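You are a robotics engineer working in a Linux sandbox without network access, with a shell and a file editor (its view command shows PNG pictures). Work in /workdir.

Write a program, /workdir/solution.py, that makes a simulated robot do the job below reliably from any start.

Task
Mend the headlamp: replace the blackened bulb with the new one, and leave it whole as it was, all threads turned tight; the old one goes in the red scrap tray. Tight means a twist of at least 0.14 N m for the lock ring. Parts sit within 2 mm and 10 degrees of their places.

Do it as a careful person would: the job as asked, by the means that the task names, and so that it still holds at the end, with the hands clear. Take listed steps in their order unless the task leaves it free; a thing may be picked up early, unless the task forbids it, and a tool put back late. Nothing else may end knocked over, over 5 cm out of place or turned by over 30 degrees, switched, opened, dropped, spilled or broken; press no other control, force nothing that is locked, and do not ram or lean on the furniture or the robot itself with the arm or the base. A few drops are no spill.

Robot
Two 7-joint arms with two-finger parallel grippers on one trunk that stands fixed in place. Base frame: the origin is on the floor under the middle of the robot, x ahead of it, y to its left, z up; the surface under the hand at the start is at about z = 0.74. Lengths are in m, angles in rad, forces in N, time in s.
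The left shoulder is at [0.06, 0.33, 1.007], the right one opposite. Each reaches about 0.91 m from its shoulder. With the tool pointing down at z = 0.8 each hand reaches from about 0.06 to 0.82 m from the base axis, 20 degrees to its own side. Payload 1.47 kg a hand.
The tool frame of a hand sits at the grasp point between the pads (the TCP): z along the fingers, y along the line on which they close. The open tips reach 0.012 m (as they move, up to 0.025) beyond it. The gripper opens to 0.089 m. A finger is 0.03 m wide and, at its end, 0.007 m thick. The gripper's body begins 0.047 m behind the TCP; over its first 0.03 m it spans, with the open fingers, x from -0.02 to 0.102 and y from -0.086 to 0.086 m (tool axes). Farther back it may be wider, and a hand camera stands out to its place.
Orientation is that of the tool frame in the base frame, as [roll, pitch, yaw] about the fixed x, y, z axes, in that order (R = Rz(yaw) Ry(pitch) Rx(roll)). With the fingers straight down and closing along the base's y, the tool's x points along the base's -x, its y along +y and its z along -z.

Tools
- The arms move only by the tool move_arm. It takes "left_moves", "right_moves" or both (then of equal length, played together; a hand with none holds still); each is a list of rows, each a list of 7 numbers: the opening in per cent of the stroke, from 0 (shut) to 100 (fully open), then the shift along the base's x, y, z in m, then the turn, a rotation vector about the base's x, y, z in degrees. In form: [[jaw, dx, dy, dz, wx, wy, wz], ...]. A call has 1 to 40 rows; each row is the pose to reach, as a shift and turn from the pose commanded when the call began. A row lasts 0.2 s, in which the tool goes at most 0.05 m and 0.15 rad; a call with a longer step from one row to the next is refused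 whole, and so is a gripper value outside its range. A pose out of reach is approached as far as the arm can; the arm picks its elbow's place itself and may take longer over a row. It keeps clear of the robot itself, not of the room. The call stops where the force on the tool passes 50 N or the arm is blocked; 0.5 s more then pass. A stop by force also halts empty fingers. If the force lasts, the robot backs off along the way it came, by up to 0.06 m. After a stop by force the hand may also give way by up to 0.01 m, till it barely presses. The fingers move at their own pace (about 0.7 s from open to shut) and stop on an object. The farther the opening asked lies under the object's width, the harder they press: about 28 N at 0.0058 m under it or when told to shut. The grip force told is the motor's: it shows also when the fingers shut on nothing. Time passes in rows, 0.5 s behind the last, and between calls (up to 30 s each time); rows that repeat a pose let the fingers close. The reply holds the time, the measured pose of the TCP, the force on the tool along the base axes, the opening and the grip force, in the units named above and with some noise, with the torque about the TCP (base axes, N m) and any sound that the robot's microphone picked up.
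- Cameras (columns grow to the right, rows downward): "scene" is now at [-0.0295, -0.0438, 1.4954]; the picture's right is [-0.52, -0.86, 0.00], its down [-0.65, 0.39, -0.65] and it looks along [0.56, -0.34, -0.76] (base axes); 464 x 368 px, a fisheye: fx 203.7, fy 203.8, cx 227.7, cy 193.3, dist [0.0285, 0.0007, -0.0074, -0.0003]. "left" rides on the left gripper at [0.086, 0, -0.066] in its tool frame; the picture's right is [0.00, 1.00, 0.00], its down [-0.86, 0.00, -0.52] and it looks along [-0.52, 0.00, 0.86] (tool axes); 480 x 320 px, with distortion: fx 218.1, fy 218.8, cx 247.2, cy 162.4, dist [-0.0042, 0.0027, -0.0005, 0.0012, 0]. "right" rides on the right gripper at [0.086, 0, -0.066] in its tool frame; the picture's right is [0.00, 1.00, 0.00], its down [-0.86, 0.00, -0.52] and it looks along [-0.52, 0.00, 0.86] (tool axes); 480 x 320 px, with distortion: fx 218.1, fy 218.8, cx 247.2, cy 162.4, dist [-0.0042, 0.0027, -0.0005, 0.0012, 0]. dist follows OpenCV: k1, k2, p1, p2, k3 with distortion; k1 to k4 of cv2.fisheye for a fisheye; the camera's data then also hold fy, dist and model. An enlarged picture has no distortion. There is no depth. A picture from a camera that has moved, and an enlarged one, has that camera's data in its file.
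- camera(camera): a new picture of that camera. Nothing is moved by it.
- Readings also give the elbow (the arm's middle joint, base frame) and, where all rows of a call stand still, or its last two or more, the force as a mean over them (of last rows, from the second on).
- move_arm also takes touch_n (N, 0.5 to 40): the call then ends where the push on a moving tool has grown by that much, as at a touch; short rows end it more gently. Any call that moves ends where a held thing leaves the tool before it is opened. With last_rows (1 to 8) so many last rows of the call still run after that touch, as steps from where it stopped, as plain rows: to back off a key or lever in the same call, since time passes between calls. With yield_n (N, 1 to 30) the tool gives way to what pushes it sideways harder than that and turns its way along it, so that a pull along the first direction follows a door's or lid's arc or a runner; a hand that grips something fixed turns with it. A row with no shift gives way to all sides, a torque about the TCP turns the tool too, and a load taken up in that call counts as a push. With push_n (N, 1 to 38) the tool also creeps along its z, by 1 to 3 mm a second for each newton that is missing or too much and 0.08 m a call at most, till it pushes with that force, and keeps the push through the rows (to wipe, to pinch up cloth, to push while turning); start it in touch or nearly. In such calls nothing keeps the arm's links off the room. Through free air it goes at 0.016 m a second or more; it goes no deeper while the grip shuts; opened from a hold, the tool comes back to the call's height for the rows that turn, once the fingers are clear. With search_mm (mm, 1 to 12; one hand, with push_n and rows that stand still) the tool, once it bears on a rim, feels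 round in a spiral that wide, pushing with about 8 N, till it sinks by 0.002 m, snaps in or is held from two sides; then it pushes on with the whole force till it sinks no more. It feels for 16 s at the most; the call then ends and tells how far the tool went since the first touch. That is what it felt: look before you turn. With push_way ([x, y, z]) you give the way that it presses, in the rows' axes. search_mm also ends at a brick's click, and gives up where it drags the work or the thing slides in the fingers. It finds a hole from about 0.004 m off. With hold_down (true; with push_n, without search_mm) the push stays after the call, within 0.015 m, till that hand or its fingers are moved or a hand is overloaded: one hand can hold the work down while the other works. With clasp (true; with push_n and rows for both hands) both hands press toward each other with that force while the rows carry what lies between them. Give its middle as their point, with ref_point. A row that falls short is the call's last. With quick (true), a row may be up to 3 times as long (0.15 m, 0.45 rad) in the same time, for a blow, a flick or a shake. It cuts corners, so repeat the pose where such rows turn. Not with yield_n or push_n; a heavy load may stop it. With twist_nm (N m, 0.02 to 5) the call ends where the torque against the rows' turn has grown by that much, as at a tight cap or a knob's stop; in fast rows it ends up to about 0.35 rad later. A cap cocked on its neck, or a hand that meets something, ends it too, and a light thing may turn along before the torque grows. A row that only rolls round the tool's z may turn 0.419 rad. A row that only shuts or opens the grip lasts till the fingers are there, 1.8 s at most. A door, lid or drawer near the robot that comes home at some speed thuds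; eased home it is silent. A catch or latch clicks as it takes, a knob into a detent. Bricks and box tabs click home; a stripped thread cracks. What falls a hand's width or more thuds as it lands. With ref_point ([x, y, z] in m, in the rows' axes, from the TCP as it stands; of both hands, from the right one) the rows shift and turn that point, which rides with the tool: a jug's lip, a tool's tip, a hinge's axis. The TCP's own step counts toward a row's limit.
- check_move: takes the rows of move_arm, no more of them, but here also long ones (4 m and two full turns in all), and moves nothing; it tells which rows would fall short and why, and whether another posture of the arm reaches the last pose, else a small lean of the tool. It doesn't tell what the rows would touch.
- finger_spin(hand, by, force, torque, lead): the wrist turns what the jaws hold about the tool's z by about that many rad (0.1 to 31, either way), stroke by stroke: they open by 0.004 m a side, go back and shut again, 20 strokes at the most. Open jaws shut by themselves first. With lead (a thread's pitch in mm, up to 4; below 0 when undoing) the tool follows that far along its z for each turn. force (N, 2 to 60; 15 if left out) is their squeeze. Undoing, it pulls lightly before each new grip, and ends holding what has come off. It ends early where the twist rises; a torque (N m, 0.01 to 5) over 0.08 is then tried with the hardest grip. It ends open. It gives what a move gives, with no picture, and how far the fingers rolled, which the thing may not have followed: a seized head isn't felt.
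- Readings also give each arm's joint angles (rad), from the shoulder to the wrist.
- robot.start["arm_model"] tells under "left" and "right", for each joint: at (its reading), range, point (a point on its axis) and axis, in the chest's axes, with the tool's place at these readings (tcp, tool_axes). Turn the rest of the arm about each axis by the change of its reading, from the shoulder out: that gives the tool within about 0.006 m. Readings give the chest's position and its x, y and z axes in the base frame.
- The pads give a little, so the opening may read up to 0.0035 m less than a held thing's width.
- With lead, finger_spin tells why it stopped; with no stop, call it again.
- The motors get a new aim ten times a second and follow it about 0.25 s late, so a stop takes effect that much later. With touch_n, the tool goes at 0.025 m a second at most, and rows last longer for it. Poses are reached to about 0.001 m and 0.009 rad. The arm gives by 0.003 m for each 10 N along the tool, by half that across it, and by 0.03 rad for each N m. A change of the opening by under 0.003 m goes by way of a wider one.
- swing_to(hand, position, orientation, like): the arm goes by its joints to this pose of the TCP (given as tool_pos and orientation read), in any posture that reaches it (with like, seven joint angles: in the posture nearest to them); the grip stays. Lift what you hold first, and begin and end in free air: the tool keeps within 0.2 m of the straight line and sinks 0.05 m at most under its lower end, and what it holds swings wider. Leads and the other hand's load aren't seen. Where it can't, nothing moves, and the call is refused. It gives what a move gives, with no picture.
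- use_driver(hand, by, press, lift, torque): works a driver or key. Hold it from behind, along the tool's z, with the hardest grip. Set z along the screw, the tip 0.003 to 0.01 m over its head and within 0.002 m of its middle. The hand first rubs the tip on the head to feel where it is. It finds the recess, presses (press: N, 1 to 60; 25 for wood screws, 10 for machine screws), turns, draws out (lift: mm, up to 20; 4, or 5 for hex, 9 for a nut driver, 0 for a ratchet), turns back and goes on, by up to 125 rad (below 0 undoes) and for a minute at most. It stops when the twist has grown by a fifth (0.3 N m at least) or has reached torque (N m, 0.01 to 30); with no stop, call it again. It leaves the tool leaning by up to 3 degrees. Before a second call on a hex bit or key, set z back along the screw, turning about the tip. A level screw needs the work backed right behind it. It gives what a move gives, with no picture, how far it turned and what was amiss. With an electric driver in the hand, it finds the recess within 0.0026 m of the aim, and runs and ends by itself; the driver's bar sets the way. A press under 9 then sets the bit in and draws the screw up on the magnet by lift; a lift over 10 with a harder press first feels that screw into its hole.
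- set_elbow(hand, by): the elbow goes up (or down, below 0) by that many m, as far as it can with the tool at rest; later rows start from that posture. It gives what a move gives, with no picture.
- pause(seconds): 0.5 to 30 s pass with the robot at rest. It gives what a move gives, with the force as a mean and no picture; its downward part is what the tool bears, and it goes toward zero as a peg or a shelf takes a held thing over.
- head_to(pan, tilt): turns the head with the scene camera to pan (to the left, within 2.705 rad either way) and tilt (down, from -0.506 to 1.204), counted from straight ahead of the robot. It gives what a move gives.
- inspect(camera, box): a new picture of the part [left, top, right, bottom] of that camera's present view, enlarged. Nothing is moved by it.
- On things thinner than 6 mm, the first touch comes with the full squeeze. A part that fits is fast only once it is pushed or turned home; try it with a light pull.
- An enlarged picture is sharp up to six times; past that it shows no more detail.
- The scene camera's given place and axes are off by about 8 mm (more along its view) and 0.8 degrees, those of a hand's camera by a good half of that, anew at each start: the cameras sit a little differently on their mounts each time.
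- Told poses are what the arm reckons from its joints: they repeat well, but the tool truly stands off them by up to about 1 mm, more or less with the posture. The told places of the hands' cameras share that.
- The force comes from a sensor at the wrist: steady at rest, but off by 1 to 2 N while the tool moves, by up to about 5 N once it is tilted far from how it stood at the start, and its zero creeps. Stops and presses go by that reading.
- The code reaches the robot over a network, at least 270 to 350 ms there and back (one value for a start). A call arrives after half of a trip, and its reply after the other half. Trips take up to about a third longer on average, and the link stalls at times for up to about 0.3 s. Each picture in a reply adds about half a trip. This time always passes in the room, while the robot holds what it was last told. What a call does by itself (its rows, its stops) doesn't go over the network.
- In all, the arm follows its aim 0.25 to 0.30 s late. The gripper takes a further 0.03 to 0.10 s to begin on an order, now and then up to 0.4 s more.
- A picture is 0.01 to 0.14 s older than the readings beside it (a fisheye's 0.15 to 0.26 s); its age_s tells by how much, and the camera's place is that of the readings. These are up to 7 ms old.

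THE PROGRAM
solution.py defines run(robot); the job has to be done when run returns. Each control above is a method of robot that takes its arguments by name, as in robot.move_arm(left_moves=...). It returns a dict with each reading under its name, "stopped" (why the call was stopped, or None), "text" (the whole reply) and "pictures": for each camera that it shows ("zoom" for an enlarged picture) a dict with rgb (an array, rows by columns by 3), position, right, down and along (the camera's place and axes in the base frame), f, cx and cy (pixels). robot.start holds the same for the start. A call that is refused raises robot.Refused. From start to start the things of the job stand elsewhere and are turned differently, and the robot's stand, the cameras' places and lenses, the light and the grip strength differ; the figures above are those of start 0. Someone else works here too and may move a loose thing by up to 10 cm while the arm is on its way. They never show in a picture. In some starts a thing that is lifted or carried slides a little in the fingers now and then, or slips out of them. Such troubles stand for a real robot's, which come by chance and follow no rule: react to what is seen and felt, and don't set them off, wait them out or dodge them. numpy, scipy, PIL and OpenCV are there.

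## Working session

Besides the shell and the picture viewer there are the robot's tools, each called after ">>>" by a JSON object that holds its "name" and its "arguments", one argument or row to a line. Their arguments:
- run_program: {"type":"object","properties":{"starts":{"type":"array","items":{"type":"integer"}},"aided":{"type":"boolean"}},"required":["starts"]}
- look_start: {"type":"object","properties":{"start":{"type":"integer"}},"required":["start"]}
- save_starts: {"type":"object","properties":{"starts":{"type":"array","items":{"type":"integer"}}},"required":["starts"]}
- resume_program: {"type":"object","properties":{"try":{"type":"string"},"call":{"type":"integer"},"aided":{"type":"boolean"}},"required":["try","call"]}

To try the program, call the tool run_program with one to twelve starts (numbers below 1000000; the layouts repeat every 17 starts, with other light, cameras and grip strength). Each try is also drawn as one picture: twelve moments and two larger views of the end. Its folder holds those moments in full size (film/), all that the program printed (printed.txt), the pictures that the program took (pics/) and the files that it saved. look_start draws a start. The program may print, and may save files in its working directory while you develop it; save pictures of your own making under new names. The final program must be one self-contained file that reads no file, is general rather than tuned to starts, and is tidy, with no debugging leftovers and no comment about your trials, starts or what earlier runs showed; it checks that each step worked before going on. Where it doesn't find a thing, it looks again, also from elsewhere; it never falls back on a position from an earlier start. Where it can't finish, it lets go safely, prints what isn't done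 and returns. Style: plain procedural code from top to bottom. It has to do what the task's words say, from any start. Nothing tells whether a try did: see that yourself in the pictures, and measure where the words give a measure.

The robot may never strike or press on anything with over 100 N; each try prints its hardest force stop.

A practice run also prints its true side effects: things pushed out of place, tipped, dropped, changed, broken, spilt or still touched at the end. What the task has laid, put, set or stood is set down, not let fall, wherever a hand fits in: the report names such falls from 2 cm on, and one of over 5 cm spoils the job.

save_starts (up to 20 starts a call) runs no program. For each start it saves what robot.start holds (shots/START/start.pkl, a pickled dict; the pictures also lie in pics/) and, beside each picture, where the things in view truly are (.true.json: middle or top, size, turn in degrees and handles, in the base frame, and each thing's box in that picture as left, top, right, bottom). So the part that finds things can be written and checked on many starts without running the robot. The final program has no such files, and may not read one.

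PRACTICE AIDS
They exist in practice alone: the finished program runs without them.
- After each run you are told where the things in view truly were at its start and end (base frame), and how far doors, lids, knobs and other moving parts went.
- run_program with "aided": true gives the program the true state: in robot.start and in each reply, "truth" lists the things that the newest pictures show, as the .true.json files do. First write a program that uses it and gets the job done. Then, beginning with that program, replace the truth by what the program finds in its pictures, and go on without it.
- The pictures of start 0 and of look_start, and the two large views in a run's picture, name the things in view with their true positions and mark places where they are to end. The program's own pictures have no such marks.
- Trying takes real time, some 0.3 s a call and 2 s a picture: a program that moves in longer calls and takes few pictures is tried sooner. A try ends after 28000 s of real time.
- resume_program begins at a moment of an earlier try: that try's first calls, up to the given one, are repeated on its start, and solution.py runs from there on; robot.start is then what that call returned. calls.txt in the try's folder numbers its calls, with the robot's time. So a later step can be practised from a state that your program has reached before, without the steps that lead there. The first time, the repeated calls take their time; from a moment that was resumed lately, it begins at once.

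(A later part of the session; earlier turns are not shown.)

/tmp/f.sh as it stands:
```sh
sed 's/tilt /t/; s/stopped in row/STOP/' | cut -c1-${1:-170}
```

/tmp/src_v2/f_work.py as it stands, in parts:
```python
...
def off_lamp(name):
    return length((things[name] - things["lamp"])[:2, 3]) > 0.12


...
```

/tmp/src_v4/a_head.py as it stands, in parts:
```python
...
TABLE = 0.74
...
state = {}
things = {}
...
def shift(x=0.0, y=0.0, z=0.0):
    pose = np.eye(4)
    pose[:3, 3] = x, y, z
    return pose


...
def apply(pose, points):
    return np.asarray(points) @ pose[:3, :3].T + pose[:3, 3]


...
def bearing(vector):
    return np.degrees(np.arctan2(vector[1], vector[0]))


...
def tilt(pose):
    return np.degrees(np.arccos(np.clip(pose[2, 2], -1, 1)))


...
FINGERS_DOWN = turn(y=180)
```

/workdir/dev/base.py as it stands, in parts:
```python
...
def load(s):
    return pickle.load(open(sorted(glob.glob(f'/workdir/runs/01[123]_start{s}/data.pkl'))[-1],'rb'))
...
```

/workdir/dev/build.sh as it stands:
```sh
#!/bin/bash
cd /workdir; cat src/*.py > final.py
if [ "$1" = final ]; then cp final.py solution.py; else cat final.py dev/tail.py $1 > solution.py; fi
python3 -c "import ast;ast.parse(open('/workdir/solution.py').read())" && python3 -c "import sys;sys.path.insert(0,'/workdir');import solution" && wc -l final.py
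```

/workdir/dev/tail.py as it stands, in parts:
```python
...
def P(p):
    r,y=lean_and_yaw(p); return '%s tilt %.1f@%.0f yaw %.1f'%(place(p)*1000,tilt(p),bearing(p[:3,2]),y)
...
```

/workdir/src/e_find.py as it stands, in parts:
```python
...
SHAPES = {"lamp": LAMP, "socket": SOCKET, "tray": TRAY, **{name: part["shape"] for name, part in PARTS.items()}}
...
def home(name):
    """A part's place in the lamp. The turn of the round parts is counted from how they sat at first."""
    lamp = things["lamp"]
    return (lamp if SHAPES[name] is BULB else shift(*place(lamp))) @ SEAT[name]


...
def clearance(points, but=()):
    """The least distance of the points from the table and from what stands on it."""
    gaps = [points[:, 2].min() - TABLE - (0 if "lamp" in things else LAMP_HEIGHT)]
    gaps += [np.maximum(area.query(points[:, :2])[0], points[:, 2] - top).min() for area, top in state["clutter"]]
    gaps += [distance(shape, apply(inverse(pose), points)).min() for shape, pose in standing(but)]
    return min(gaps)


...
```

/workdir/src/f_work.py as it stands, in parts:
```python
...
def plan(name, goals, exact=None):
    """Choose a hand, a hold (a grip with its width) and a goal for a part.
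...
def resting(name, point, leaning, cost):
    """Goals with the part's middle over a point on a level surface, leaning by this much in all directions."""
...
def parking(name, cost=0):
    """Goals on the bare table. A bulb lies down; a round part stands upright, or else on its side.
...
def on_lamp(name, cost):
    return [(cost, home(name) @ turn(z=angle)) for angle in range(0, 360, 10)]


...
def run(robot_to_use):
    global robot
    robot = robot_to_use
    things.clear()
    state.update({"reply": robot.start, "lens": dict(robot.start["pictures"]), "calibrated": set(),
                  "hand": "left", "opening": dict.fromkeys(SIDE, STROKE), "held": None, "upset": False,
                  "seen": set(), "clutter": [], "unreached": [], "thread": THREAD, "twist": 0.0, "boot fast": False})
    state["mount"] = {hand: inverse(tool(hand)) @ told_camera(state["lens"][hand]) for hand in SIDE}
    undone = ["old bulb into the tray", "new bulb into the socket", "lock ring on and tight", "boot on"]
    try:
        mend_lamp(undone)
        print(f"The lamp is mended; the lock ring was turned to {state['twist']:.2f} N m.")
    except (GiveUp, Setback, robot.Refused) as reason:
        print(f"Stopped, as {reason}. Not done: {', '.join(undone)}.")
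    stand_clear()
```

```bash
cd /workdir && sed -i 's/^    things.clear()$/    things.clear()\n    state.clear()/' src/f_work.py && cat > dev/t_plan.py <<'EOF'
import sys; sys.path.insert(0,'/workdir/dev')
from base import *
np.set_printoptions(precision=0)
rng=np.random.default_rng(int(sys.argv[1])); N=int(sys.argv[2])
runs=sorted(glob.glob('/workdir/runs/035_*')); bad=0
for it in range(N):
    R=runs[rng.integers(len(runs))]; L=open(R+'/log.txt').read().split('\n')
    name=['ring','boot','new bulb'][it%3]
    c=[int(l.split()[1][1:]) for l in L if '> plan '+name in l][-1]
    S=pickle.load(open(R+'/snap_%03d.pkl'%c,'rb')); things.clear(); things.update(S['things']); state.update(S['state'])
    ang={'ring':[180,180,90,0],'boot':[180,90,90,0],'new bulb':[79]}[name]; ang=ang[rng.integers(len(ang))]
    while 1:
        pt=things['lamp'][:2,3]+[rng.uniform(-0.4,0.05),rng.uniform(-0.3,0.3)]
        g=resting(name,np.r_[pt,TABLE],ang,0); P=g[rng.integers(len(g))][1]
        if clearance(apply(shift(z=0.004)@P,SHAPES[name]['points']),but=[name])>0.0035: break
    things[name]=P; out=[]; ok=False; t=time.time()
    for k in range(6):
        try: hand,(held,w),goal=plan(name,on_lamp(name,{'ring':60,'boot':20}.get(name,40))+parking(name,150),home(name))
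        except Setback as e: out.append('NO'); break
        out.append('%s l%.0f>%.0f w%.0f t%.0f@%.0f'%(hand[0],tilt(things[name]@held@FINGERS_DOWN),tilt(goal@held@FINGERS_DOWN),w*1000,tilt(goal),bearing(goal[:3,2])))
        if not off_lamp(goal): ok=True; break
        things[name]=goal
    bad+=not ok
    print('ok ' if ok else 'BAD',name[-4:],'y%.2f'%things['lamp'][1,3],pt*1000,'t%d@%.0f'%(ang,bearing(P[:3,2])),' | '.join(out),'%.0fs'%(time.time()-t),flush=True)
print(bad,'of',N)
EOF
export OMP_NUM_THREADS=1 OPENBLAS_NUM_THREADS=1; (timeout 550 python3 dev/t_plan.py 1 45 > /tmp/p1.txt &) ; timeout 550 python3 dev/t_plan.py 2 45 > /tmp/p2.txt; sleep 20; cat /tmp/p1.txt | head -30 | cut -c1-190; grep -h "BAD\| of " /tmp/p1.txt /tmp/p2.txt | cut -c1-220; wc -l /tmp/p?.txt
```

```text
ok  ring y0.05 [400.   4.] t90@140 l l55>35 w55 t0@0 | l l0>0 w55 t0@0 11s
ok  boot y0.10 [444. 129.] t0@0 l l0>0 w30 t0@0 2s
ok  bulb y-0.05 [ 465. -270.] t79@80 l l54>25 w18 t0@0 5s
ok  ring y-0.05 [386. -58.] t0@0 r l0>0 w55 t0@0 2s
ok  boot y0.05 [ 384. -154.] t90@-140 r l55>35 w30 t0@0 | l l0>0 w30 t0@0 10s
ok  bulb y0.05 [ 492. -181.] t79@120 r l54>25 w18 t0@0 5s
ok  ring y0.05 [536. 300.] t180@-0 l l35>55 w55 t90@-140 | r l55>35 w55 t0@0 | l l0>0 w55 t0@0 16s
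ok  boot y0.05 [498.  25.] t180@-100 r l45>45 w63 t90@140 | l l55>35 w30 t0@0 | l l0>0 w30 t0@0 22s
ok  bulb y-0.05 [549. 161.] t79@-40 l l24>55 w18 t0@0 3s
ok  ring y0.05 [490. 201.] t0@0 l l0>0 w55 t0@0 2s
ok  boot y-0.05 [568. 122.] t90@40 l l48>45 w30 t0@0 | r l0>0 w30 t0@0 8s
ok  bulb y-0.05 [297. 163.] t79@120 l l54>25 w18 t0@0 5s
ok  ring y-0.05 [263.  37.] t0@0 r l0>0 w55 t0@0 3s
ok  boot y0.15 [387. -22.] t90@60 l l55>35 w30 t0@0 | l l0>0 w30 t0@0 10s
ok  bulb y0.15 [622. 427.] t79@100 l l54>25 w18 t0@0 4s
ok  ring y-0.05 [477. 187.] t180@20 r l35>55 w55 t90@100 | l l55>35 w55 t0@0 | r l0>0 w55 t0@0 25s
ok  boot y0.05 [271. 154.] t90@-120 r l55>35 w30 t0@0 | l l0>0 w30 t0@0 11s
ok  bulb y0.05 [632. 281.] t79@-60 l l34>45 w18 t0@0 5s
ok  ring y-0.05 [371. 111.] t90@80 l l55>35 w55 t0@0 | r l0>0 w55 t0@0 11s
ok  boot y0.05 [288. 245.] t0@0 l l0>0 w30 t0@0 2s
ok  bulb y0.05 [429. -60.] t79@-80 r l54>25 w18 t0@0 6s
ok  ring y-0.05 [ 341. -113.] t90@180 r l55>35 w55 t0@0 | r l0>0 w55 t0@0 14s
ok  boot y-0.05 [ 450. -287.] t90@180 r l55>35 w30 t0@0 | r l0>0 w30 t0@0 9s
ok  bulb y-0.05 [431.  86.] t79@80 l l54>25 w18 t0@0 6s
ok  ring y0.15 [455. 370.] t90@-140 l l55>35 w55 t0@0 | l l0>0 w55 t0@0 9s
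ok  boot y0.05 [414.  75.] t180@40 r l35>55 w63 t90@140 | l l55>35 w30 t0@0 | l l0>0 w30 t0@0 26s
ok  bulb y-0.05 [ 708. -204.] t79@-40 r l4>4 w18 t79@160 | l l54>25 w18 t0@0 7s
ok  ring y-0.05 [ 293. -195.] t180@120 r l35>55 w55 t90@100 | l l55>35 w55 t0@0 | r l0>0 w55 t0@0 28s
ok  boot y0.15 [318.  76.] t180@-40 r l35>55 w63 t90@140 | l l55>35 w30 t0@0 | l l0>0 w30 t0@0 27s
ok  bulb y-0.05 [525. 153.] t79@140 l l54>25 w18 t0@0 5s
0 of 45
0 of 45
  46 /tmp/p1.txt
  46 /tmp/p2.txt
  92 total
```

```bash
cd /workdir && dev/build.sh dev/drops.py
```

```text
1388 final.py
```

>>> {"name": "run_program", "arguments": {
  "starts": [2,3,5,8,11,12,14,15,16,18,19,20]
}}

```text
start 2: the program ran to its end; ended at 1082 s after 403 calls; force stops 0; side effects: none; picture: runs/037_start2/film.png
truly, at the start (base frame, m): new bulb middle [0.669, 0.068, 0.775], turned 134.0 degrees; rubber boot middle [0.66, -0.05, 0.859], turned -90.0 degrees; scrap top [0.66, -0.32, 0.744], turned -90.0 degrees; yellow marked input gear middle [0.34, 0.09, 0.748], turned -102.0 degrees; bulb block middle [0.7, 0.2, 0.765], turned -90.0 degrees; red scrap tray middle [0.66, -0.32, 0.755], turned -90.0 degrees
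truly, at the end (base frame, m): new bulb middle [0.657, -0.05, 0.842], turned -89.0 degrees; rubber boot middle [0.66, -0.05, 0.859], turned -162.0 degrees; blackened bulb middle [0.657, -0.317, 0.76], turned -12.0 degrees; scrap top [0.66, -0.32, 0.744], turned -90.0 degrees; red scrap tray middle [0.66, -0.32, 0.755], turned -90.0 degrees
test drop ('old bulb', 1)
Setback: the old bulb has slipped out of the fingers
Setback: the old bulb has slipped out of the fingers
test drop ('boot', 2)
Setback: the boot has slipped out of the fingers
The lamp is mended; the lock ring was turned to 0.21 N m.

start 3: the program ran to its end; ended at 915 s after 357 calls; force stops 0; side effects: none; picture: runs/037_start3/film.png
truly, at the start (base frame, m): new bulb middle [0.707, 0.18, 0.775], turned 56.0 degrees; rubber boot middle [0.66, 0.05, 0.859], turned -90.0 degrees; scrap top [0.66, -0.22, 0.744], turned -90.0 degrees; yellow marked input gear middle [0.34, 0.19, 0.748], turned -102.0 degrees; red scrap tray middle [0.66, -0.22, 0.755], turned -90.0 degrees; bulb block middle [0.7, 0.3, 0.765], turned -90.0 degrees
truly, at the end (base frame, m): new bulb middle [0.657, 0.05, 0.842], turned -90.0 degrees; rubber boot middle [0.66, 0.05, 0.859], turned -88.0 degrees; blackened bulb middle [0.66, -0.223, 0.755], turned -152.0 degrees; scrap top [0.66, -0.22, 0.744], turned -90.0 degrees; yellow marked input gear middle [0.34, 0.19, 0.748], turned -102.0 degrees; bulb block middle [0.7, 0.3, 0.765], turned -90.0 degrees
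test drop ('ring', 2)
Setback: the ring has slipped out of the fingers
test drop ('boot', 2)
Setback: the boot has slipped out of the fingers
The lamp is mended; the lock ring was turned to 0.19 N m.

start 5: the program ran to its end; ended at 945 s after 297 calls; force stops 0; side effects: none; picture: runs/037_start5/film.png
truly, at the start (base frame, m): new bulb middle [0.704, 0.083, 0.775], turned 157.0 degrees; rubber boot middle [0.66, -0.05, 0.859], turned -90.0 degrees; scrap top [0.66, -0.32, 0.744], turned -90.0 degrees; yellow marked input gear middle [0.34, 0.09, 0.748], turned -102.0 degrees; bulb block middle [0.7, 0.2, 0.765], turned -90.0 degrees
truly, at the end (base frame, m): new bulb middle [0.704, 0.05, 0.768], turned 166.0 degrees; lock ring middle [0.501, -0.171, 0.747], turned -110.0 degrees; rubber boot middle [0.481, 0.009, 0.766], turned -72.0 degrees; blackened bulb middle [0.655, -0.318, 0.755], turned -29.0 degrees; scrap top [0.66, -0.32, 0.744], turned -90.0 degrees; red scrap tray middle [0.66, -0.32, 0.755], turned -90.0 degrees
test drop ('boot', 1)
Setback: the boot has slipped out of the fingers
test drop ('new bulb', 1)
Setback: the new bulb has slipped out of the fingers
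Setback: there is no way to take hold of the new bulb
Setback: there is no way to take hold of the new bulb
Setback: there is no way to take hold of the new bulb
Setback: there is no way to take hold of the new bulb
Setback: there is no way to take hold of the new bulb
Setback: there is no way to take hold of the new bulb
Setback: there is no way to take hold of the new bulb
Setback: there is no way to take hold of the new bulb
Setback: there is no way to take hold of the new bulb
Stopped, as too many setbacks with the new bulb. Not done: new bulb into the socket, lock ring on and tight, boot on.

start 8: the program ran to its end; ended at 916 s after 347 calls; force stops 0; side effects: none; picture: runs/037_start8/film.png
truly, at the start (base frame, m): new bulb middle [0.675, 0.17, 0.775], turned 71.0 degrees; rubber boot middle [0.66, 0.05, 0.859], turned -90.0 degrees; scrap top [0.66, -0.22, 0.744], turned -90.0 degrees; yellow marked input gear middle [0.34, 0.19, 0.748], turned -102.0 degrees; bulb block middle [0.7, 0.3, 0.765], turned -90.0 degrees
truly, at the end (base frame, m): new bulb middle [0.657, 0.05, 0.842], turned -89.0 degrees; rubber boot middle [0.66, 0.05, 0.859], turned -90.0 degrees; blackened bulb middle [0.658, -0.214, 0.76], turned 171.0 degrees; scrap top [0.66, -0.22, 0.744], turned -90.0 degrees; yellow marked input gear middle [0.34, 0.19, 0.748], turned -102.0 degrees; bulb block middle [0.7, 0.3, 0.765], turned -90.0 degrees
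test drop ('ring', 1)
Setback: the ring has slipped out of the fingers
test drop ('old bulb', 1)
Setback: the old bulb has slipped out of the fingers
The lamp is mended; the lock ring was turned to 0.20 N m.

start 11: the program ran to its end; ended at 1077 s after 402 calls; force stops 0; side effects: none; picture: runs/037_start11/film.png
truly, at the start (base frame, m): new bulb middle [0.548, 0.168, 0.775], turned -153.0 degrees; rubber boot middle [0.66, 0.15, 0.859], turned -90.0 degrees; scrap top [0.66, -0.12, 0.744], turned -90.0 degrees; yellow marked input gear middle [0.34, 0.29, 0.748], turned -102.0 degrees
truly, at the end (base frame, m): new bulb middle [0.657, 0.15, 0.842], turned -90.0 degrees; rubber boot middle [0.66, 0.15, 0.859], turned -105.0 degrees; scrap top [0.66, -0.12, 0.744], turned -90.0 degrees; yellow marked input gear middle [0.34, 0.29, 0.748], turned -102.0 degrees; bulb block middle [0.7, 0.4, 0.765], turned -90.0 degrees
test drop ('boot', 1)
Setback: the boot has slipped out of the fingers
test drop ('new bulb', 1)
Setback: the new bulb has slipped out of the fingers
The lamp is mended; the lock ring was turned to 0.21 N m.

start 12: the program ran to its end; ended at 1044 s after 373 calls; force stops 0; side effects: none; picture: runs/037_start12/film.png
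truly, at the start (base frame, m): new bulb middle [0.695, 0.17, 0.775], turned 13.0 degrees; rubber boot middle [0.66, 0.05, 0.859], turned -90.0 degrees; scrap top [0.66, -0.22, 0.744], turned -90.0 degrees; yellow marked input gear middle [0.34, 0.19, 0.748], turned -102.0 degrees; red scrap tray middle [0.66, -0.22, 0.755], turned -90.0 degrees
truly, at the end (base frame, m): new bulb middle [0.657, 0.05, 0.842], turned -89.0 degrees; rubber boot middle [0.66, 0.05, 0.859], turned -93.0 degrees; blackened bulb middle [0.656, -0.224, 0.755], turned -150.0 degrees; scrap top [0.66, -0.22, 0.744], turned -90.0 degrees; yellow marked input gear middle [0.34, 0.19, 0.748], turned -102.0 degrees; bulb block middle [0.7, 0.3, 0.765], turned -90.0 degrees
test drop ('ring', 1)
Setback: the ring has slipped out of the fingers
test drop ('new bulb', 1)
Setback: the new bulb has slipped out of the fingers
The lamp is mended; the lock ring was turned to 0.20 N m.

start 14: the program ran to its end; ended at 1233 s after 448 calls; force stops 0; side effects: none; picture: runs/037_start14/film.png
truly, at the start (base frame, m): new bulb middle [0.509, 0.168, 0.775], turned 125.0 degrees; rubber boot middle [0.66, -0.05, 0.859], turned -90.0 degrees; scrap top [0.66, -0.32, 0.744], turned -90.0 degrees; yellow marked input gear middle [0.34, 0.09, 0.748], turned -102.0 degrees; red scrap tray middle [0.66, -0.32, 0.755], turned -90.0 degrees
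truly, at the end (base frame, m): new bulb middle [0.657, -0.05, 0.842], turned -91.0 degrees; rubber boot middle [0.66, -0.05, 0.859], turned -88.0 degrees; blackened bulb middle [0.66, -0.311, 0.762], turned -152.0 degrees; scrap top [0.66, -0.32, 0.744], turned -90.0 degrees; red scrap tray middle [0.66, -0.32, 0.755], turned -90.0 degrees
test drop ('old bulb', 1)
Setback: the old bulb has slipped out of the fingers
test drop ('new bulb', 1)
Setback: the new bulb has slipped out of the fingers
Setback: the fingers met something on their way to the new bulb
The lamp is mended; the lock ring was turned to 0.22 N m.

start 15: the program ran to its end; ended at 1543 s after 501 calls; force stops 0; side effects: none; picture: runs/037_start15/film.png
truly, at the start (base frame, m): new bulb middle [0.619, 0.209, 0.775], turned -39.0 degrees; rubber boot middle [0.66, 0.05, 0.859], turned -90.0 degrees; scrap top [0.66, -0.22, 0.744], turned -90.0 degrees; yellow marked input gear middle [0.34, 0.19, 0.748], turned -102.0 degrees; red scrap tray middle [0.66, -0.22, 0.755], turned -90.0 degrees; bulb block middle [0.7, 0.3, 0.765], turned -90.0 degrees
truly, at the end (base frame, m): new bulb middle [0.657, 0.05, 0.842], turned -89.0 degrees; lock ring middle [0.573, 0.234, 0.768], turned -110.0 degrees; rubber boot middle [0.52, 0.064, 0.766], turned -95.0 degrees; blackened bulb middle [0.659, -0.225, 0.755], turned -153.0 degrees; scrap top [0.66, -0.22, 0.744], turned -90.0 degrees; yellow marked input gear middle [0.34, 0.19, 0.748], turned -102.0 degrees; bulb block middle [0.7, 0.3, 0.765], turned -90.0 degrees
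test drop ('boot', 1)
Setback: the boot has slipped out of the fingers
test drop ('ring', 1)
Setback: the ring has slipped out of the fingers
Setback: the left arm fell short of its goal
Setback: there is no way to take hold of the ring
Setback: the ring is no longer where it was
Setback: the ring is no longer where it was
Setback: there is no way to take hold of the ring
Setback: the ring is no longer where it was
Setback: there is no way to take hold of the ring
Setback: there is no way to take hold of the ring
Setback: the ring is no longer where it was
Stopped, as too many setbacks with the ring. Not done: lock ring on and tight, boot on.

start 16: the program ran to its end; ended at 1300 s after 472 calls; force stops 0; side effects: none; picture: runs/037_start16/film.png
truly, at the start (base frame, m): new bulb middle [0.649, 0.245, 0.775], turned 14.0 degrees; rubber boot middle [0.66, 0.1, 0.859], turned -90.0 degrees; scrap top [0.66, -0.17, 0.744], turned -90.0 degrees; yellow marked input gear middle [0.34, 0.24, 0.748], turned -102.0 degrees; red scrap tray middle [0.66, -0.17, 0.755], turned -90.0 degrees
truly, at the end (base frame, m): new bulb middle [0.657, 0.1, 0.842], turned -91.0 degrees; rubber boot middle [0.66, 0.1, 0.859], turned -90.0 degrees; blackened bulb middle [0.661, -0.174, 0.755], turned -153.0 degrees; scrap top [0.66, -0.17, 0.744], turned -90.0 degrees; yellow marked input gear middle [0.34, 0.24, 0.748], turned -102.0 degrees; bulb block middle [0.7, 0.35, 0.765], turned -90.0 degrees
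test drop ('ring', 1)
Setback: the ring has slipped out of the fingers
test drop ('ring', 2)
Setback: the ring has slipped out of the fingers
Setback: the ring is no longer where it was
Setback: the ring has stopped without clamping
The lamp is mended; the lock ring was turned to 0.21 N m.

start 18: the program ran to its end; ended at 1164 s after 444 calls; force stops 0; side effects: none; picture: runs/037_start18/film.png
truly, at the start (base frame, m): new bulb middle [0.677, 0.079, 0.775], turned 91.0 degrees; rubber boot middle [0.66, -0.05, 0.859], turned -90.0 degrees; scrap top [0.66, -0.32, 0.744], turned -90.0 degrees; yellow marked input gear middle [0.34, 0.09, 0.748], turned -102.0 degrees; red scrap tray middle [0.66, -0.32, 0.755], turned -90.0 degrees
truly, at the end (base frame, m): new bulb middle [0.657, -0.05, 0.842], turned -91.0 degrees; rubber boot middle [0.66, -0.05, 0.859], turned 146.0 degrees; blackened bulb middle [0.655, -0.317, 0.756], turned -28.0 degrees; scrap top [0.66, -0.32, 0.744], turned -90.0 degrees; red scrap tray middle [0.66, -0.32, 0.755], turned -90.0 degrees
test drop ('new bulb', 1)
Setback: the new bulb has slipped out of the fingers
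test drop ('boot', 2)
Setback: the boot has slipped out of the fingers
The lamp is mended; the lock ring was turned to 0.20 N m.

start 19: the program ran to its end; ended at 1231 s after 369 calls; force stops 0; side effects: none; picture: runs/037_start19/film.png
truly, at the start (base frame, m): new bulb middle [0.669, 0.068, 0.775], turned 134.0 degrees; rubber boot middle [0.66, -0.05, 0.859], turned -90.0 degrees; scrap top [0.66, -0.32, 0.744], turned -90.0 degrees; yellow marked input gear middle [0.34, 0.09, 0.748], turned -102.0 degrees; red scrap tray middle [0.66, -0.32, 0.755], turned -90.0 degrees; bulb block middle [0.7, 0.2, 0.765], turned -90.0 degrees
truly, at the end (base frame, m): new bulb middle [0.657, -0.05, 0.842], turned -89.0 degrees; lock ring middle [0.371, -0.045, 0.767], turned 44.0 degrees; rubber boot middle [0.343, -0.069, 0.766], turned -11.0 degrees; blackened bulb middle [0.653, -0.316, 0.755], turned -26.0 degrees; scrap top [0.66, -0.32, 0.744], turned -90.0 degrees; red scrap tray middle [0.66, -0.32, 0.755], turned -90.0 degrees
test drop ('boot', 1)
Setback: the boot has slipped out of the fingers
test drop ('ring', 2)
Setback: the ring has slipped out of the fingers
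Setback: the ring is no longer where it was
Setback: the ring is no longer where it was
Setback: the ring is no longer where it was
Setback: the ring is no longer where it was
Setback: the ring is no longer where it was
Setback: the ring is no longer where it was
Setback: the ring is no longer where it was
Setback: the ring is no longer where it was
Setback: the ring is no longer where it was
Stopped, as too many setbacks with the ring. Not done: lock ring on and tight, boot on.

start 20: the program ran to its end; ended at 882 s after 338 calls; force stops 0; side effects: none; picture: runs/037_start20/film.png
truly, at the start (base frame, m): new bulb middle [0.707, 0.18, 0.775], turned 56.0 degrees; rubber boot middle [0.66, 0.05, 0.859], turned -90.0 degrees; scrap top [0.66, -0.22, 0.744], turned -90.0 degrees; yellow marked input gear middle [0.34, 0.19, 0.748], turned -102.0 degrees; red scrap tray middle [0.66, -0.22, 0.755], turned -90.0 degrees
truly, at the end (base frame, m): new bulb middle [0.657, 0.05, 0.842], turned -91.0 degrees; rubber boot middle [0.66, 0.05, 0.859], turned -86.0 degrees; blackened bulb middle [0.659, -0.224, 0.755], turned -154.0 degrees; scrap top [0.66, -0.22, 0.744], turned -90.0 degrees; yellow marked input gear middle [0.34, 0.19, 0.748], turned -102.0 degrees; bulb block middle [0.7, 0.3, 0.765], turned -90.0 degrees
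test drop ('ring', 1)
Setback: the ring has slipped out of the fingers
test drop ('boot', 2)
Setback: the boot has slipped out of the fingers
The lamp is mended; the lock ring was turned to 0.21 N m.
```

```bash
cd /workdir && wc -l src/*.py | tail -1; for r in 037_start15 037_start19; do echo == $r; grep -v "body\|  [lr] [0-9]" runs/$r/log.txt | sed -n '/> work_on new bulb/,$p' | tac | sed '/> work_on ring/q' | tac | grep -v "> \(grasp\|lift\|lower\|release\|measure\|plan\|recover\|find\)\|sup 0.[012]" | head -32 | /tmp/f.sh 165; done
```

```text
 1388 total
== 037_start15
 612.1 c231 > work_on ring
 612.1 c231   plan left tool [ 395.6 -189.5  767.4] t55.3@95 yaw 95.0 slant 125 w 55 goal [562.8 232.8 766.1] tilt 90.0@160 yaw -50.0 58.4s
 612.1 c231   plan left tool [ 395.6 -189.5  767.4] t55.3@95 yaw 95.0 slant 125 w 55 goal [562.8 232.8 766.1] tilt 90.0@160 yaw -50.0 73.7s
 653.0 c235 LOCATE ring 1 1 [ 395.9 -201.2  739.7] t179.4@-114 yaw -171.9 sup 0.71 moved [-0.5 -0.3  0. ] [-0.2 -0.1  0. ] 0.7s
 678.7 c247 LOCATE ring 4 1 [562.4 232.8 824.2] t87.3@160 yaw -49.1 sup 0.55 moved [-0.1  0.   0.3] [ 0.2  3.  -0. ] 3.4s
 678.7 c247   in hand [ 16.3   0.  -24.9] t122.1@-0 yaw 151.1
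 690.0 c251   over 1.3
 693.5 c253 > examine ring False
 714.8 c265 LOCATE ring 293 3 [565.7 235.4 769.1] t88.1@163 yaw -4.3 sup 0.41  54.3s
 714.8 c265 > examine ring True
 778.4 c284 > examine ring True
 797.5 c293 > examine ring True
 839.7 c305 > examine ring True
 882.8 c315 LOCATE ring 293 3 [ 708.2 -223.7  801.9] t75.2@-180 yaw -4.3 sup 0.32  29.9s
 882.8 c315 > examine ring False
 932.7 c327 LOCATE ring 293 3 [794.7  28.7 724. ] t91.7@175 yaw -5.0 sup 0.46  23.7s
 932.7 c327 > examine ring False
 968.8 c335 > examine ring False
1006.9 c343 > examine ring False
1049.2 c354 > examine ring False
1084.7 c363 !! examine the left arm fell short of its goal
1084.7 c363 !! find the left arm fell short of its goal
1086.8 c364 > examine ring False
1103.4 c372 LOCATE ring 293 3 [566.1 235.3 769.3] t87.5@164 yaw -3.4 sup 0.37  13.5s
1103.4 c372 > examine ring True
1154.0 c387 > examine ring True
1172.9 c396 > examine ring True
1210.4 c408 LOCATE ring 293 3 [ 861.8 -109.6  773.1] t91.8@-87 yaw -2.6 sup 0.52  12.5s
1210.4 c408 !! plan there is no way to take hold of the ring
1230.7 c409 > examine ring False
1259.6 c421 LOCATE ring 293 3 [ 848.6 -122.6  774. ] t82.7@-107 yaw 0.6 sup 0.54  12.9s
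1259.6 c421   plan right tool [ 840.2 -132.4  785.2] t44.7@-135 yaw 85.8 slant 45 w 55 goal [570.  230.  755.2] tilt 0.0@0 yaw 110.0 1.2s
== 037_start19
 623.8 c240 > work_on ring
 623.8 c240   plan right tool [480.6  40.3 763.9] t0.2@132 yaw 130.2 slant 0 w 55 goal [659.4 -48.7 856.8] tilt 0.0@0 yaw 172.0 13.2s
 644.9 c243 LOCATE ring 1 1 [479.8  40.6 754.8] t0.1@168 yaw 20.2 sup 0.74 moved [-0.8  0.3  0. ] [ 0.1  0.1 -0. ] 0.8s
 662.5 c251 DROP ('ring', 2) [ 0.6 -0.   0.9]
 676.0 c256 > examine ring False
 693.0 c264 LOCATE ring 293 3 [598.3 -38.6 873.1] t74.0@-180 yaw 4.5 sup 0.33  63.2s
 693.0 c264 > examine ring True
 724.1 c272 LOCATE ring 5 3 [658.9 -47.1 834.6] t175.6@104 yaw -152.8 sup 0.52  10.0s
 724.1 c272 LOCATE ring 5 3 [660.4 -49.7 846.2] t8.0@-57 yaw 0.2 sup 0.36  9.3s
 724.1 c272 LOCATE ring 293 3 [658.9 -44.7 845.3] t22.9@97 yaw 1.1 sup 0.38  76.9s
 724.1 c272   plan right tool [655.2 -39.2 863.7] t40.7@114 yaw -67.4 slant 135 w 55 goal [474.   45.1 766.1] tilt 90.0@140 yaw -170.0 36.5s
 724.1 c272   plan right tool [655.2 -39.2 863.7] t40.7@114 yaw -67.4 slant 135 w 55 goal [474.   45.1 766.1] tilt 90.0@140 yaw -170.0 37.7s
 760.9 c275 !! grasp the ring is no longer where it was
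 763.7 c276 > examine ring False
 778.9 c283 LOCATE ring 5 3 [659.4 -48.8 837.8] t176.8@70 yaw 140.1 sup 0.50  8.6s
 778.9 c283 LOCATE ring 5 3 [661.  -45.  845.8] t6.4@-80 yaw -0.0 sup 0.32  9.5s
 778.9 c283 LOCATE ring 293 3 [659.5 -52.  827.4] t159.8@-63 yaw 39.4 sup 0.33  60.1s
 778.9 c283   plan right tool [654.2 -40.5 866.5] t42.8@118 yaw -65.2 slant 135 w 55 goal [474.   45.1 766.1] tilt 90.0@140 yaw -100.0 42.0s
 778.9 c283   plan right tool [654.2 -40.5 866.5] t42.8@118 yaw -65.2 slant 135 w 55 goal [474.   45.1 766.1] tilt 90.0@140 yaw -100.0 27.0s
 817.9 c286 !! grasp the ring is no longer where it was
 820.5 c287 > examine ring False
 835.4 c294 LOCATE ring 5 3 [659.6 -49.  837.4] t177.6@60 yaw 120.0 sup 0.49  6.1s
 835.4 c294 LOCATE ring 293 3 [659.6 -49.  837.4] t177.6@60 yaw 120.0 sup 0.49  53.5s
 835.4 c294   plan right tool [654.3 -40.3 866. ] t43.7@118 yaw -65.1 slant 135 w 55 goal [474.   45.1 766.1] tilt 90.0@140 yaw -80.0 30.3s
 835.4 c294   plan right tool [654.3 -40.3 866. ] t43.7@118 yaw -65.1 slant 135 w 55 goal [474.   45.1 766.1] tilt 90.0@140 yaw -80.0 23.7s
 874.5 c297 !! grasp the ring is no longer where it was
 877.0 c298 > examine ring False
 891.9 c305 LOCATE ring 5 3 [659.4 -48.6 837.9] t177.0@62 yaw 123.1 sup 0.50  7.6s
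 891.9 c305 LOCATE ring 293 3 [659.4 -48.6 837.9] t177.0@62 yaw 123.1 sup 0.50  29.3s
 891.9 c305   plan right tool [655.2 -39.7 866.6] t43.0@111 yaw -72.1 slant 135 w 55 goal [474.   45.1 766.1] tilt 90.0@140 yaw -90.0 9.7s
 891.9 c305   plan right tool [655.2 -39.7 866.6] t43.0@111 yaw -72.1 slant 135 w 55 goal [474.   45.1 766.1] tilt 90.0@140 yaw -90.0 10.3s
 930.7 c308 !! grasp the ring is no longer where it was
```

```bash
cd /workdir && ls runs/037_start5/fit_*bulb.jpg | tail -1; python3 - <<'EOF'
import cv2,glob,numpy as np
fs=['runs/037_start15/fit_265_ring.jpg','runs/037_start15/fit_408_ring.jpg','runs/037_start19/fit_294_ring.jpg',sorted(glob.glob('runs/037_start5/fit_*bulb.jpg'))[-1]]
cv2.imwrite('/tmp/m.png',np.vstack([cv2.resize(cv2.imread(f),(1320,293)) for f in fs]))
EOF
grep "LOCATE bulb" runs/037_start5/log.txt | tail -1; grep -B12 "met something" runs/037_start14/log.txt | /tmp/f.sh 170 | head -14
```

```text
runs/037_start5/fit_293_bulb.jpg
 903.5 c293 LOCATE bulb 60 3 [702.7  38.9 773.6] tilt 48.8@-95 yaw 71.2 sup 0.57  9.3s
 679.2 c257   plan right tool [359.1 119.8 769.8] t54.1@139 yaw 135.5 slant 25 w 18 goal [659.8 -50.1 852.9] tilt 0.0@0 yaw -179.6 19.3s
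 679.2 c257 > grasp right new bulb
 711.8 c258     l 24  [ 400.   500.4 1029.8] t0.3@-58 yaw 71.7 q3 -41 q5 -18 q6 76 q7 -118 roll 45 st 407 w 88.7 F [ 0.   0.4 -0.1] Mz 0.000   
 713.0 c259     l 0 {'hand': 'left', 'by': 0.2} [ 399.9  500.3 1029.7] t0.3@-58 yaw 71.7 q3 -36 q5 -15 q6 75 q7 -121 roll 45 st 407 w 88.7 F [-0.1  0.6  0.2] Mz 0.000   
 714.4 c260     l 0 {'hand': 'left', 'by': 0.2} [ 399.9  500.3 1029.5] t0.3@-58 yaw 71.7 q3 -25 q5 -10 q6 74 q7 -126 roll 45 st 406 w 88.7 F [0.2 0.4 0.1] Mz 0.000   
 715.9 c261     r 2  [ 400.1 -500.3 1029.7] t0.1@147 yaw -71.5 q3 -21 q5 -8 q6 74 q7 -128 roll 45 st 406 w 34.1 F [-0.5 -1.1  0. ] Mz 0.000   
 717.8 c262     r 3  [ 392.7 -496.4 1029.8] t0.1@147 yaw -71.5 q3 -21 q5 -8 q6 74 q7 -128 roll 45 st 400 w 34.1 F [-0.2 -1.   0.2] Mz 0.000   
 726.3 c263     r 32  [318.4 113.5 833. ] t54.2@139 yaw 135.6 q3 4 q5 -47 q6 86 q7 145 roll 284 st 518 w 34.1 F [-0.5 -0.7  0.2] Mz 0.130   
 728.0 c264     r 4  [335.2 141.4 792.7] t53.9@138 yaw 135.4 q3 3 q5 -47 q6 85 q7 144 roll 284 st 549 w 34.1 F [-0.7 -0.7 -0.1] Mz 0.140   
 728.0 c265 LOCATE bulb 1 1 [381.2 100.7 754.7] t78.9@137 yaw -165.4 sup 0.45 moved [ 0.6  0.3 -0. ] [ 0.2  0.  -0.1] 1.6s
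 730.4 c266     r 3  [334.9 141.3 793.8] t53.9@138 yaw 135.3 q3 3 q5 -47 q6 85 q7 144 roll 284 st 549 w 34.1 F [-0.6 -0.6  0.2] Mz 0.110   
 733.1 c267     r 8 {'touch_n': 8} [356.1 126.1 777.5] t53.8@139 yaw 135.4 q3 2 q5 -48 q6 81 q7 145 roll 282 st 539 w 34.1 F [-0.1 -0.7  0.2] Mz 0.080 STOP 7 (right hand)
 733.1 c267 !! grasp the fingers met something on their way to the new bulb
```

View /tmp/m.png

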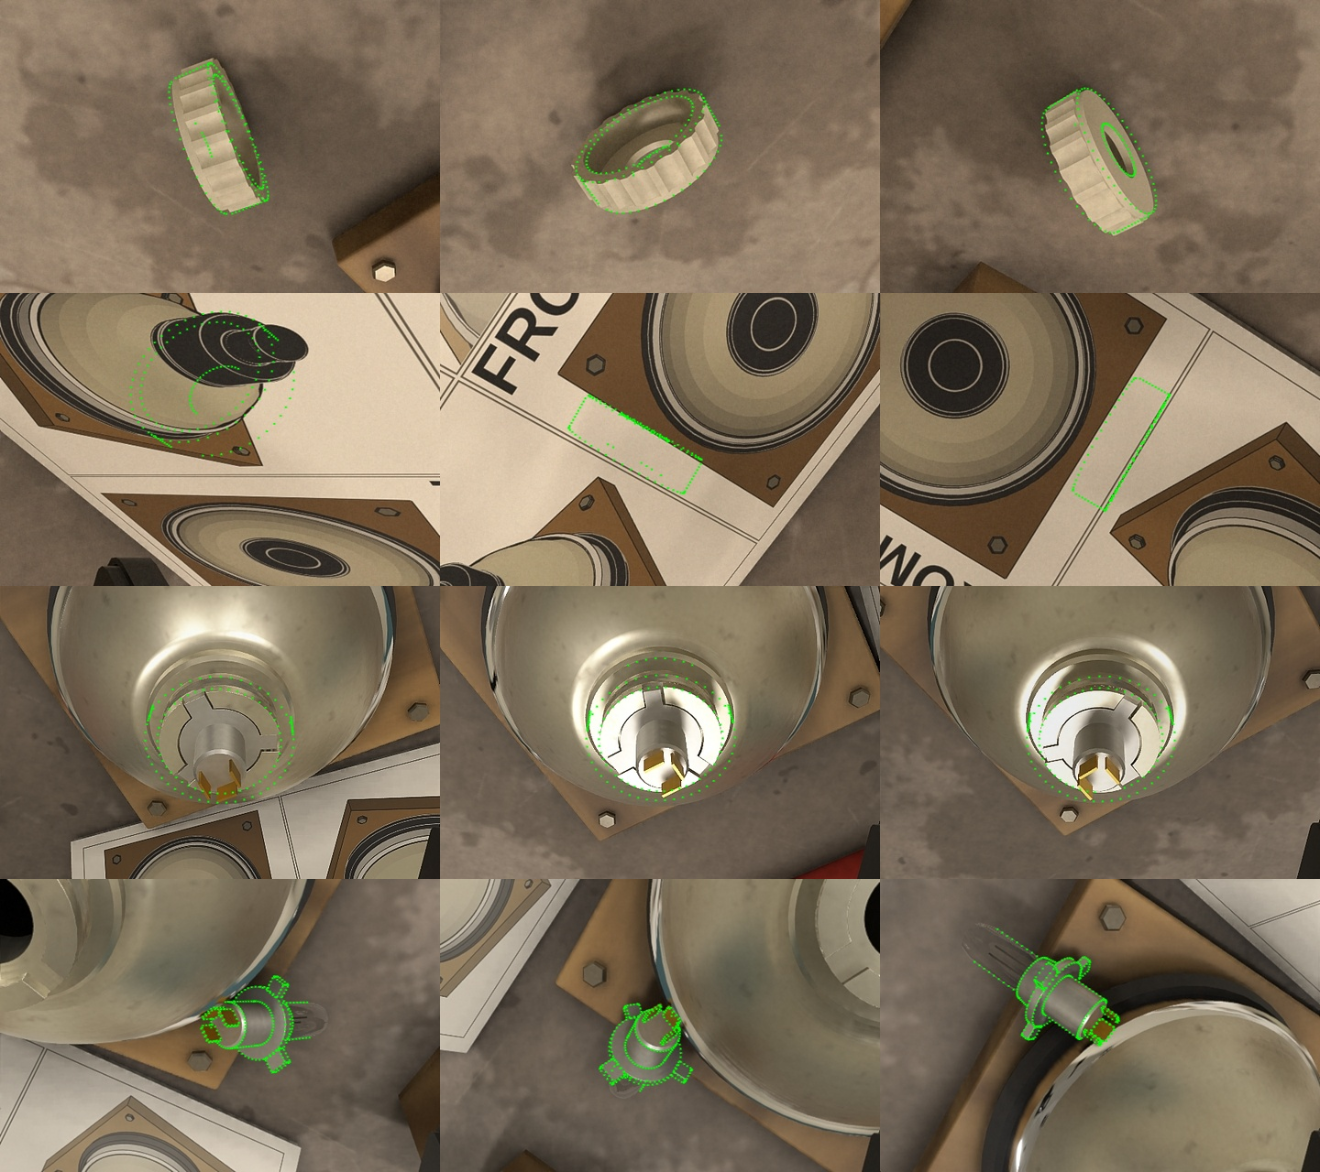

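```bash
cd /workdir && python3 - <<'EOF'
import re,glob
for part in('ring','boot','bulb'):
    rows=[]
    for R in sorted(glob.glob('runs/03[0-7]*/log.txt')):
        for l in open(R):
            m=re.search(r'c(\d+) LOCATE %s (\d+) ([23]) \[\s*(\S+)\s+(\S+)\s+(\S+)\s*\] tilt (\S+)@.* sup (\S+)'%part,l)
            if m: rows.append((float(m.group(8)),R[5:17],m.group(1),*[round(float(x)) for x in m.group(4,5,6,7)]))
    best={}
    for r in rows:
        k=r[1:3]; best[k]=max(best.get(k,r),r)
    rs=sorted(best.values()); lo,hi={'ring':(0.24,0.6),'boot':(0.2,0.52),'bulb':(0.2,0.42)}[part]
    print(part,len(rs)); print(*['%.2f %s c%s (%d,%d,%d) t%d'%r for r in rs if lo<r[0]<hi],sep='\n')
EOF
```

```text
ring 163
0.25 036_start10/ c270 (621,133,896) t111
0.25 036_start6/l c106 (607,8,853) t112
0.25 037_start15/ c305 (751,-46,860) t123
0.25 037_start16/ c284 (456,103,876) t51
0.26 037_start15/ c343 (681,-284,779) t60
0.27 037_start15/ c114 (604,22,845) t104
0.27 037_start15/ c354 (582,225,764) t96
0.28 036_start13/ c111 (596,24,855) t108
0.32 037_start15/ c315 (708,-224,802) t75
0.33 037_start19/ c264 (598,-39,873) t74
0.37 037_start15/ c372 (566,235,769) t88
0.41 037_start15/ c265 (566,235,769) t88
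0.42 037_start15/ c122 (661,53,846) t13
0.46 037_start15/ c327 (795,29,724) t92
0.47 036_start6/l c114 (526,-89,739) t178
0.49 037_start19/ c294 (660,-49,837) t178
0.49 037_start19/ c340 (659,-49,838) t177
0.50 037_start19/ c283 (659,-49,838) t177
0.50 037_start19/ c305 (659,-49,838) t177
0.50 037_start19/ c318 (659,-48,838) t177
0.50 037_start19/ c329 (659,-49,838) t177
0.50 037_start19/ c351 (659,-49,838) t177
0.51 037_start15/ c438 (880,-124,774) t82
0.51 037_start15/ c461 (906,-124,777) t82
0.51 037_start15/ c491 (917,-109,783) t99
0.51 037_start19/ c362 (660,-49,838) t177
0.52 037_start15/ c408 (862,-110,773) t92
0.52 037_start19/ c272 (659,-47,835) t176
0.53 037_start15/ c477 (914,-109,780) t99
0.54 037_start15/ c421 (849,-123,774) t83
0.54 037_start15/ c484 (912,-109,778) t99
0.59 037_start15/ c454 (909,-124,779) t82
boot 222
0.21 036_start12/ c284 (213,356,813) t79
0.22 036_start8/l c122 (567,-203,852) t98
0.23 036_start2/l c493 (217,-359,818) t80
0.24 036_start1/l c104 (538,-71,751) t6
0.27 037_start20/ c292 (642,54,848) t4
0.28 036_start8/l c94 (356,177,750) t4
0.33 036_start8/l c194 (354,179,746) t6
0.49 036_start11/ c84 (496,319,784) t172
0.50 036_start1/l c84 (534,-75,774) t154
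bulb 239
0.39 031_start60/ c46 (791,289,751) t79
0.41 037_start18/ c200 (620,77,755) t79
```

```bash
cd /workdir && python3 - <<'EOF'
import sys; sys.path.insert(0,'/workdir/dev')
from base import *
for R,pts in (('037_start15',[(849,-123),(862,-110),(795,29),(750,70),(660,50)]),('035_start77',[(791,289),(780,283),(660,50)])):
    S=pickle.load(open(f'/workdir/runs/{R}/end.pkl','rb')); print(R,S['state']['clutter'][0][0].query(np.array(pts)/1000)[0])
o=[]
for R in sorted(glob.glob('/workdir/runs/03[015]_*/end.pkl')):
    S=pickle.load(open(R,'rb')); o.append(S['state']['clutter'][0][0].query(S['things']['lamp'][:2,3])[0])
print(np.array(o))
EOF
grep -v "body\|  [lr] [0-9]" runs/036_start6/log.txt | grep "ring" | grep "plan \|LOCATE ring . 3" | grep -v "> plan\|sup 0.[012]" | /tmp/f.sh 150
```

```text
037_start15 [0.01  0.002 0.07  0.116 0.205]
035_start77 [0.124 0.118 0.101]
[0.119 0.149 0.136 0.131 0.17  0.105 0.183 0.13  0.14  0.154 0.181 0.13  0.125 0.127 0.159 0.179 0.123 0.16  0.124 0.177 0.225 0.12  0.161 0.101]
 262.0 c114 LOCATE ring 4 3 [525.8 -88.9 739.3] t178.0@-127 yaw 105.8 sup 0.47  6.5s
 262.0 c114 LOCATE ring 4 3 [525.8 -89.5 740.4] t7.0@56 yaw 0.0 sup 0.39  5.2s
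 704.8 c248 LOCATE ring 4 3 [458.7  58.9 745.3] t176.9@-8 yaw -15.0 sup 0.33  5.9s
 704.8 c248 LOCATE ring 4 3 [459.   59.1 754.7] t0.2@64 yaw -0.0 sup 0.83  3.9s
 850.7 c304 LOCATE ring 5 3 [659.7  50.5 840.6] t177.2@72 yaw 143.1 sup 0.44  4.8s
 850.7 c304 LOCATE ring 5 3 [660.   50.6 856.7] t0.2@-101 yaw -0.0 sup 0.70  3.4s
```

```bash
cd /workdir && grep -v "body\|  [lr] [0-9]" runs/036_start6/log.txt | sed -n '/> work_on new bulb/,$p' | awk '$1>600 && $1<800' | grep "  plan\|LOCATE\|!!" | grep -v "sup 0.[012]" | /tmp/f.sh 150; cp runs/036_start6/fit_114_ring.jpg /tmp/m.jpg
```

```text
 607.6 c221 LOCATE ring 293 3 [464.3  53.4 767.2] t90.0@-60 yaw 0.1 sup 0.72  57.2s
 607.6 c221   plan right tool [471.1  41.7 776.9] t55.0@-60 yaw -59.9 slant 35 w 55 goal [460.   60.  755.2] tilt 0.0@0 yaw 180.0 26.9s
 607.6 c221   plan right tool [471.1  41.7 776.9] t55.0@-60 yaw -59.9 slant 35 w 55 goal [460.   60.  755.2] tilt 0.0@0 yaw 180.0 17.7s
 648.0 c225 LOCATE ring 1 1 [465.3  53.8 767.2] t89.9@-60 yaw -160.0 sup 0.68 moved [ 1.   0.4 -0. ] [-0.1 -0.  -0. ] 0.7s
 666.0 c233 LOCATE ring 4 1 [459.5  62.9 814.4] t0.7@-109 yaw 179.9 sup 0.71 moved [-0.   2.5  0.9] [ 0.3 -0.1  0. ] 3.6s
 704.8 c248 LOCATE ring 4 3 [458.7  58.9 745.3] t176.9@-8 yaw -15.0 sup 0.33  5.9s
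 704.8 c248 LOCATE ring 4 3 [459.   59.1 754.7] t0.2@64 yaw -0.0 sup 0.83  3.9s
 704.8 c248   plan left tool [459.   59.1 763.3] t0.2@64 yaw 130.3 slant 0 w 55 goal [659.9  50.5 856.9] tilt 0.0@0 yaw 172.0 4.9s
 715.7 c251 LOCATE ring 1 1 [459.1  59.2 754.7] t0.2@55 yaw -179.7 sup 0.77 moved [0.  0.1 0. ] [-0.  0. -0.] 0.8s
 736.2 c261 LOCATE ring 4 1 [659.5  51.  914.4] t0.4@-38 yaw 171.9 sup 0.75 moved [-0.1  0.4 -0.1] [0.3 0.  0. ] 2.6s
```

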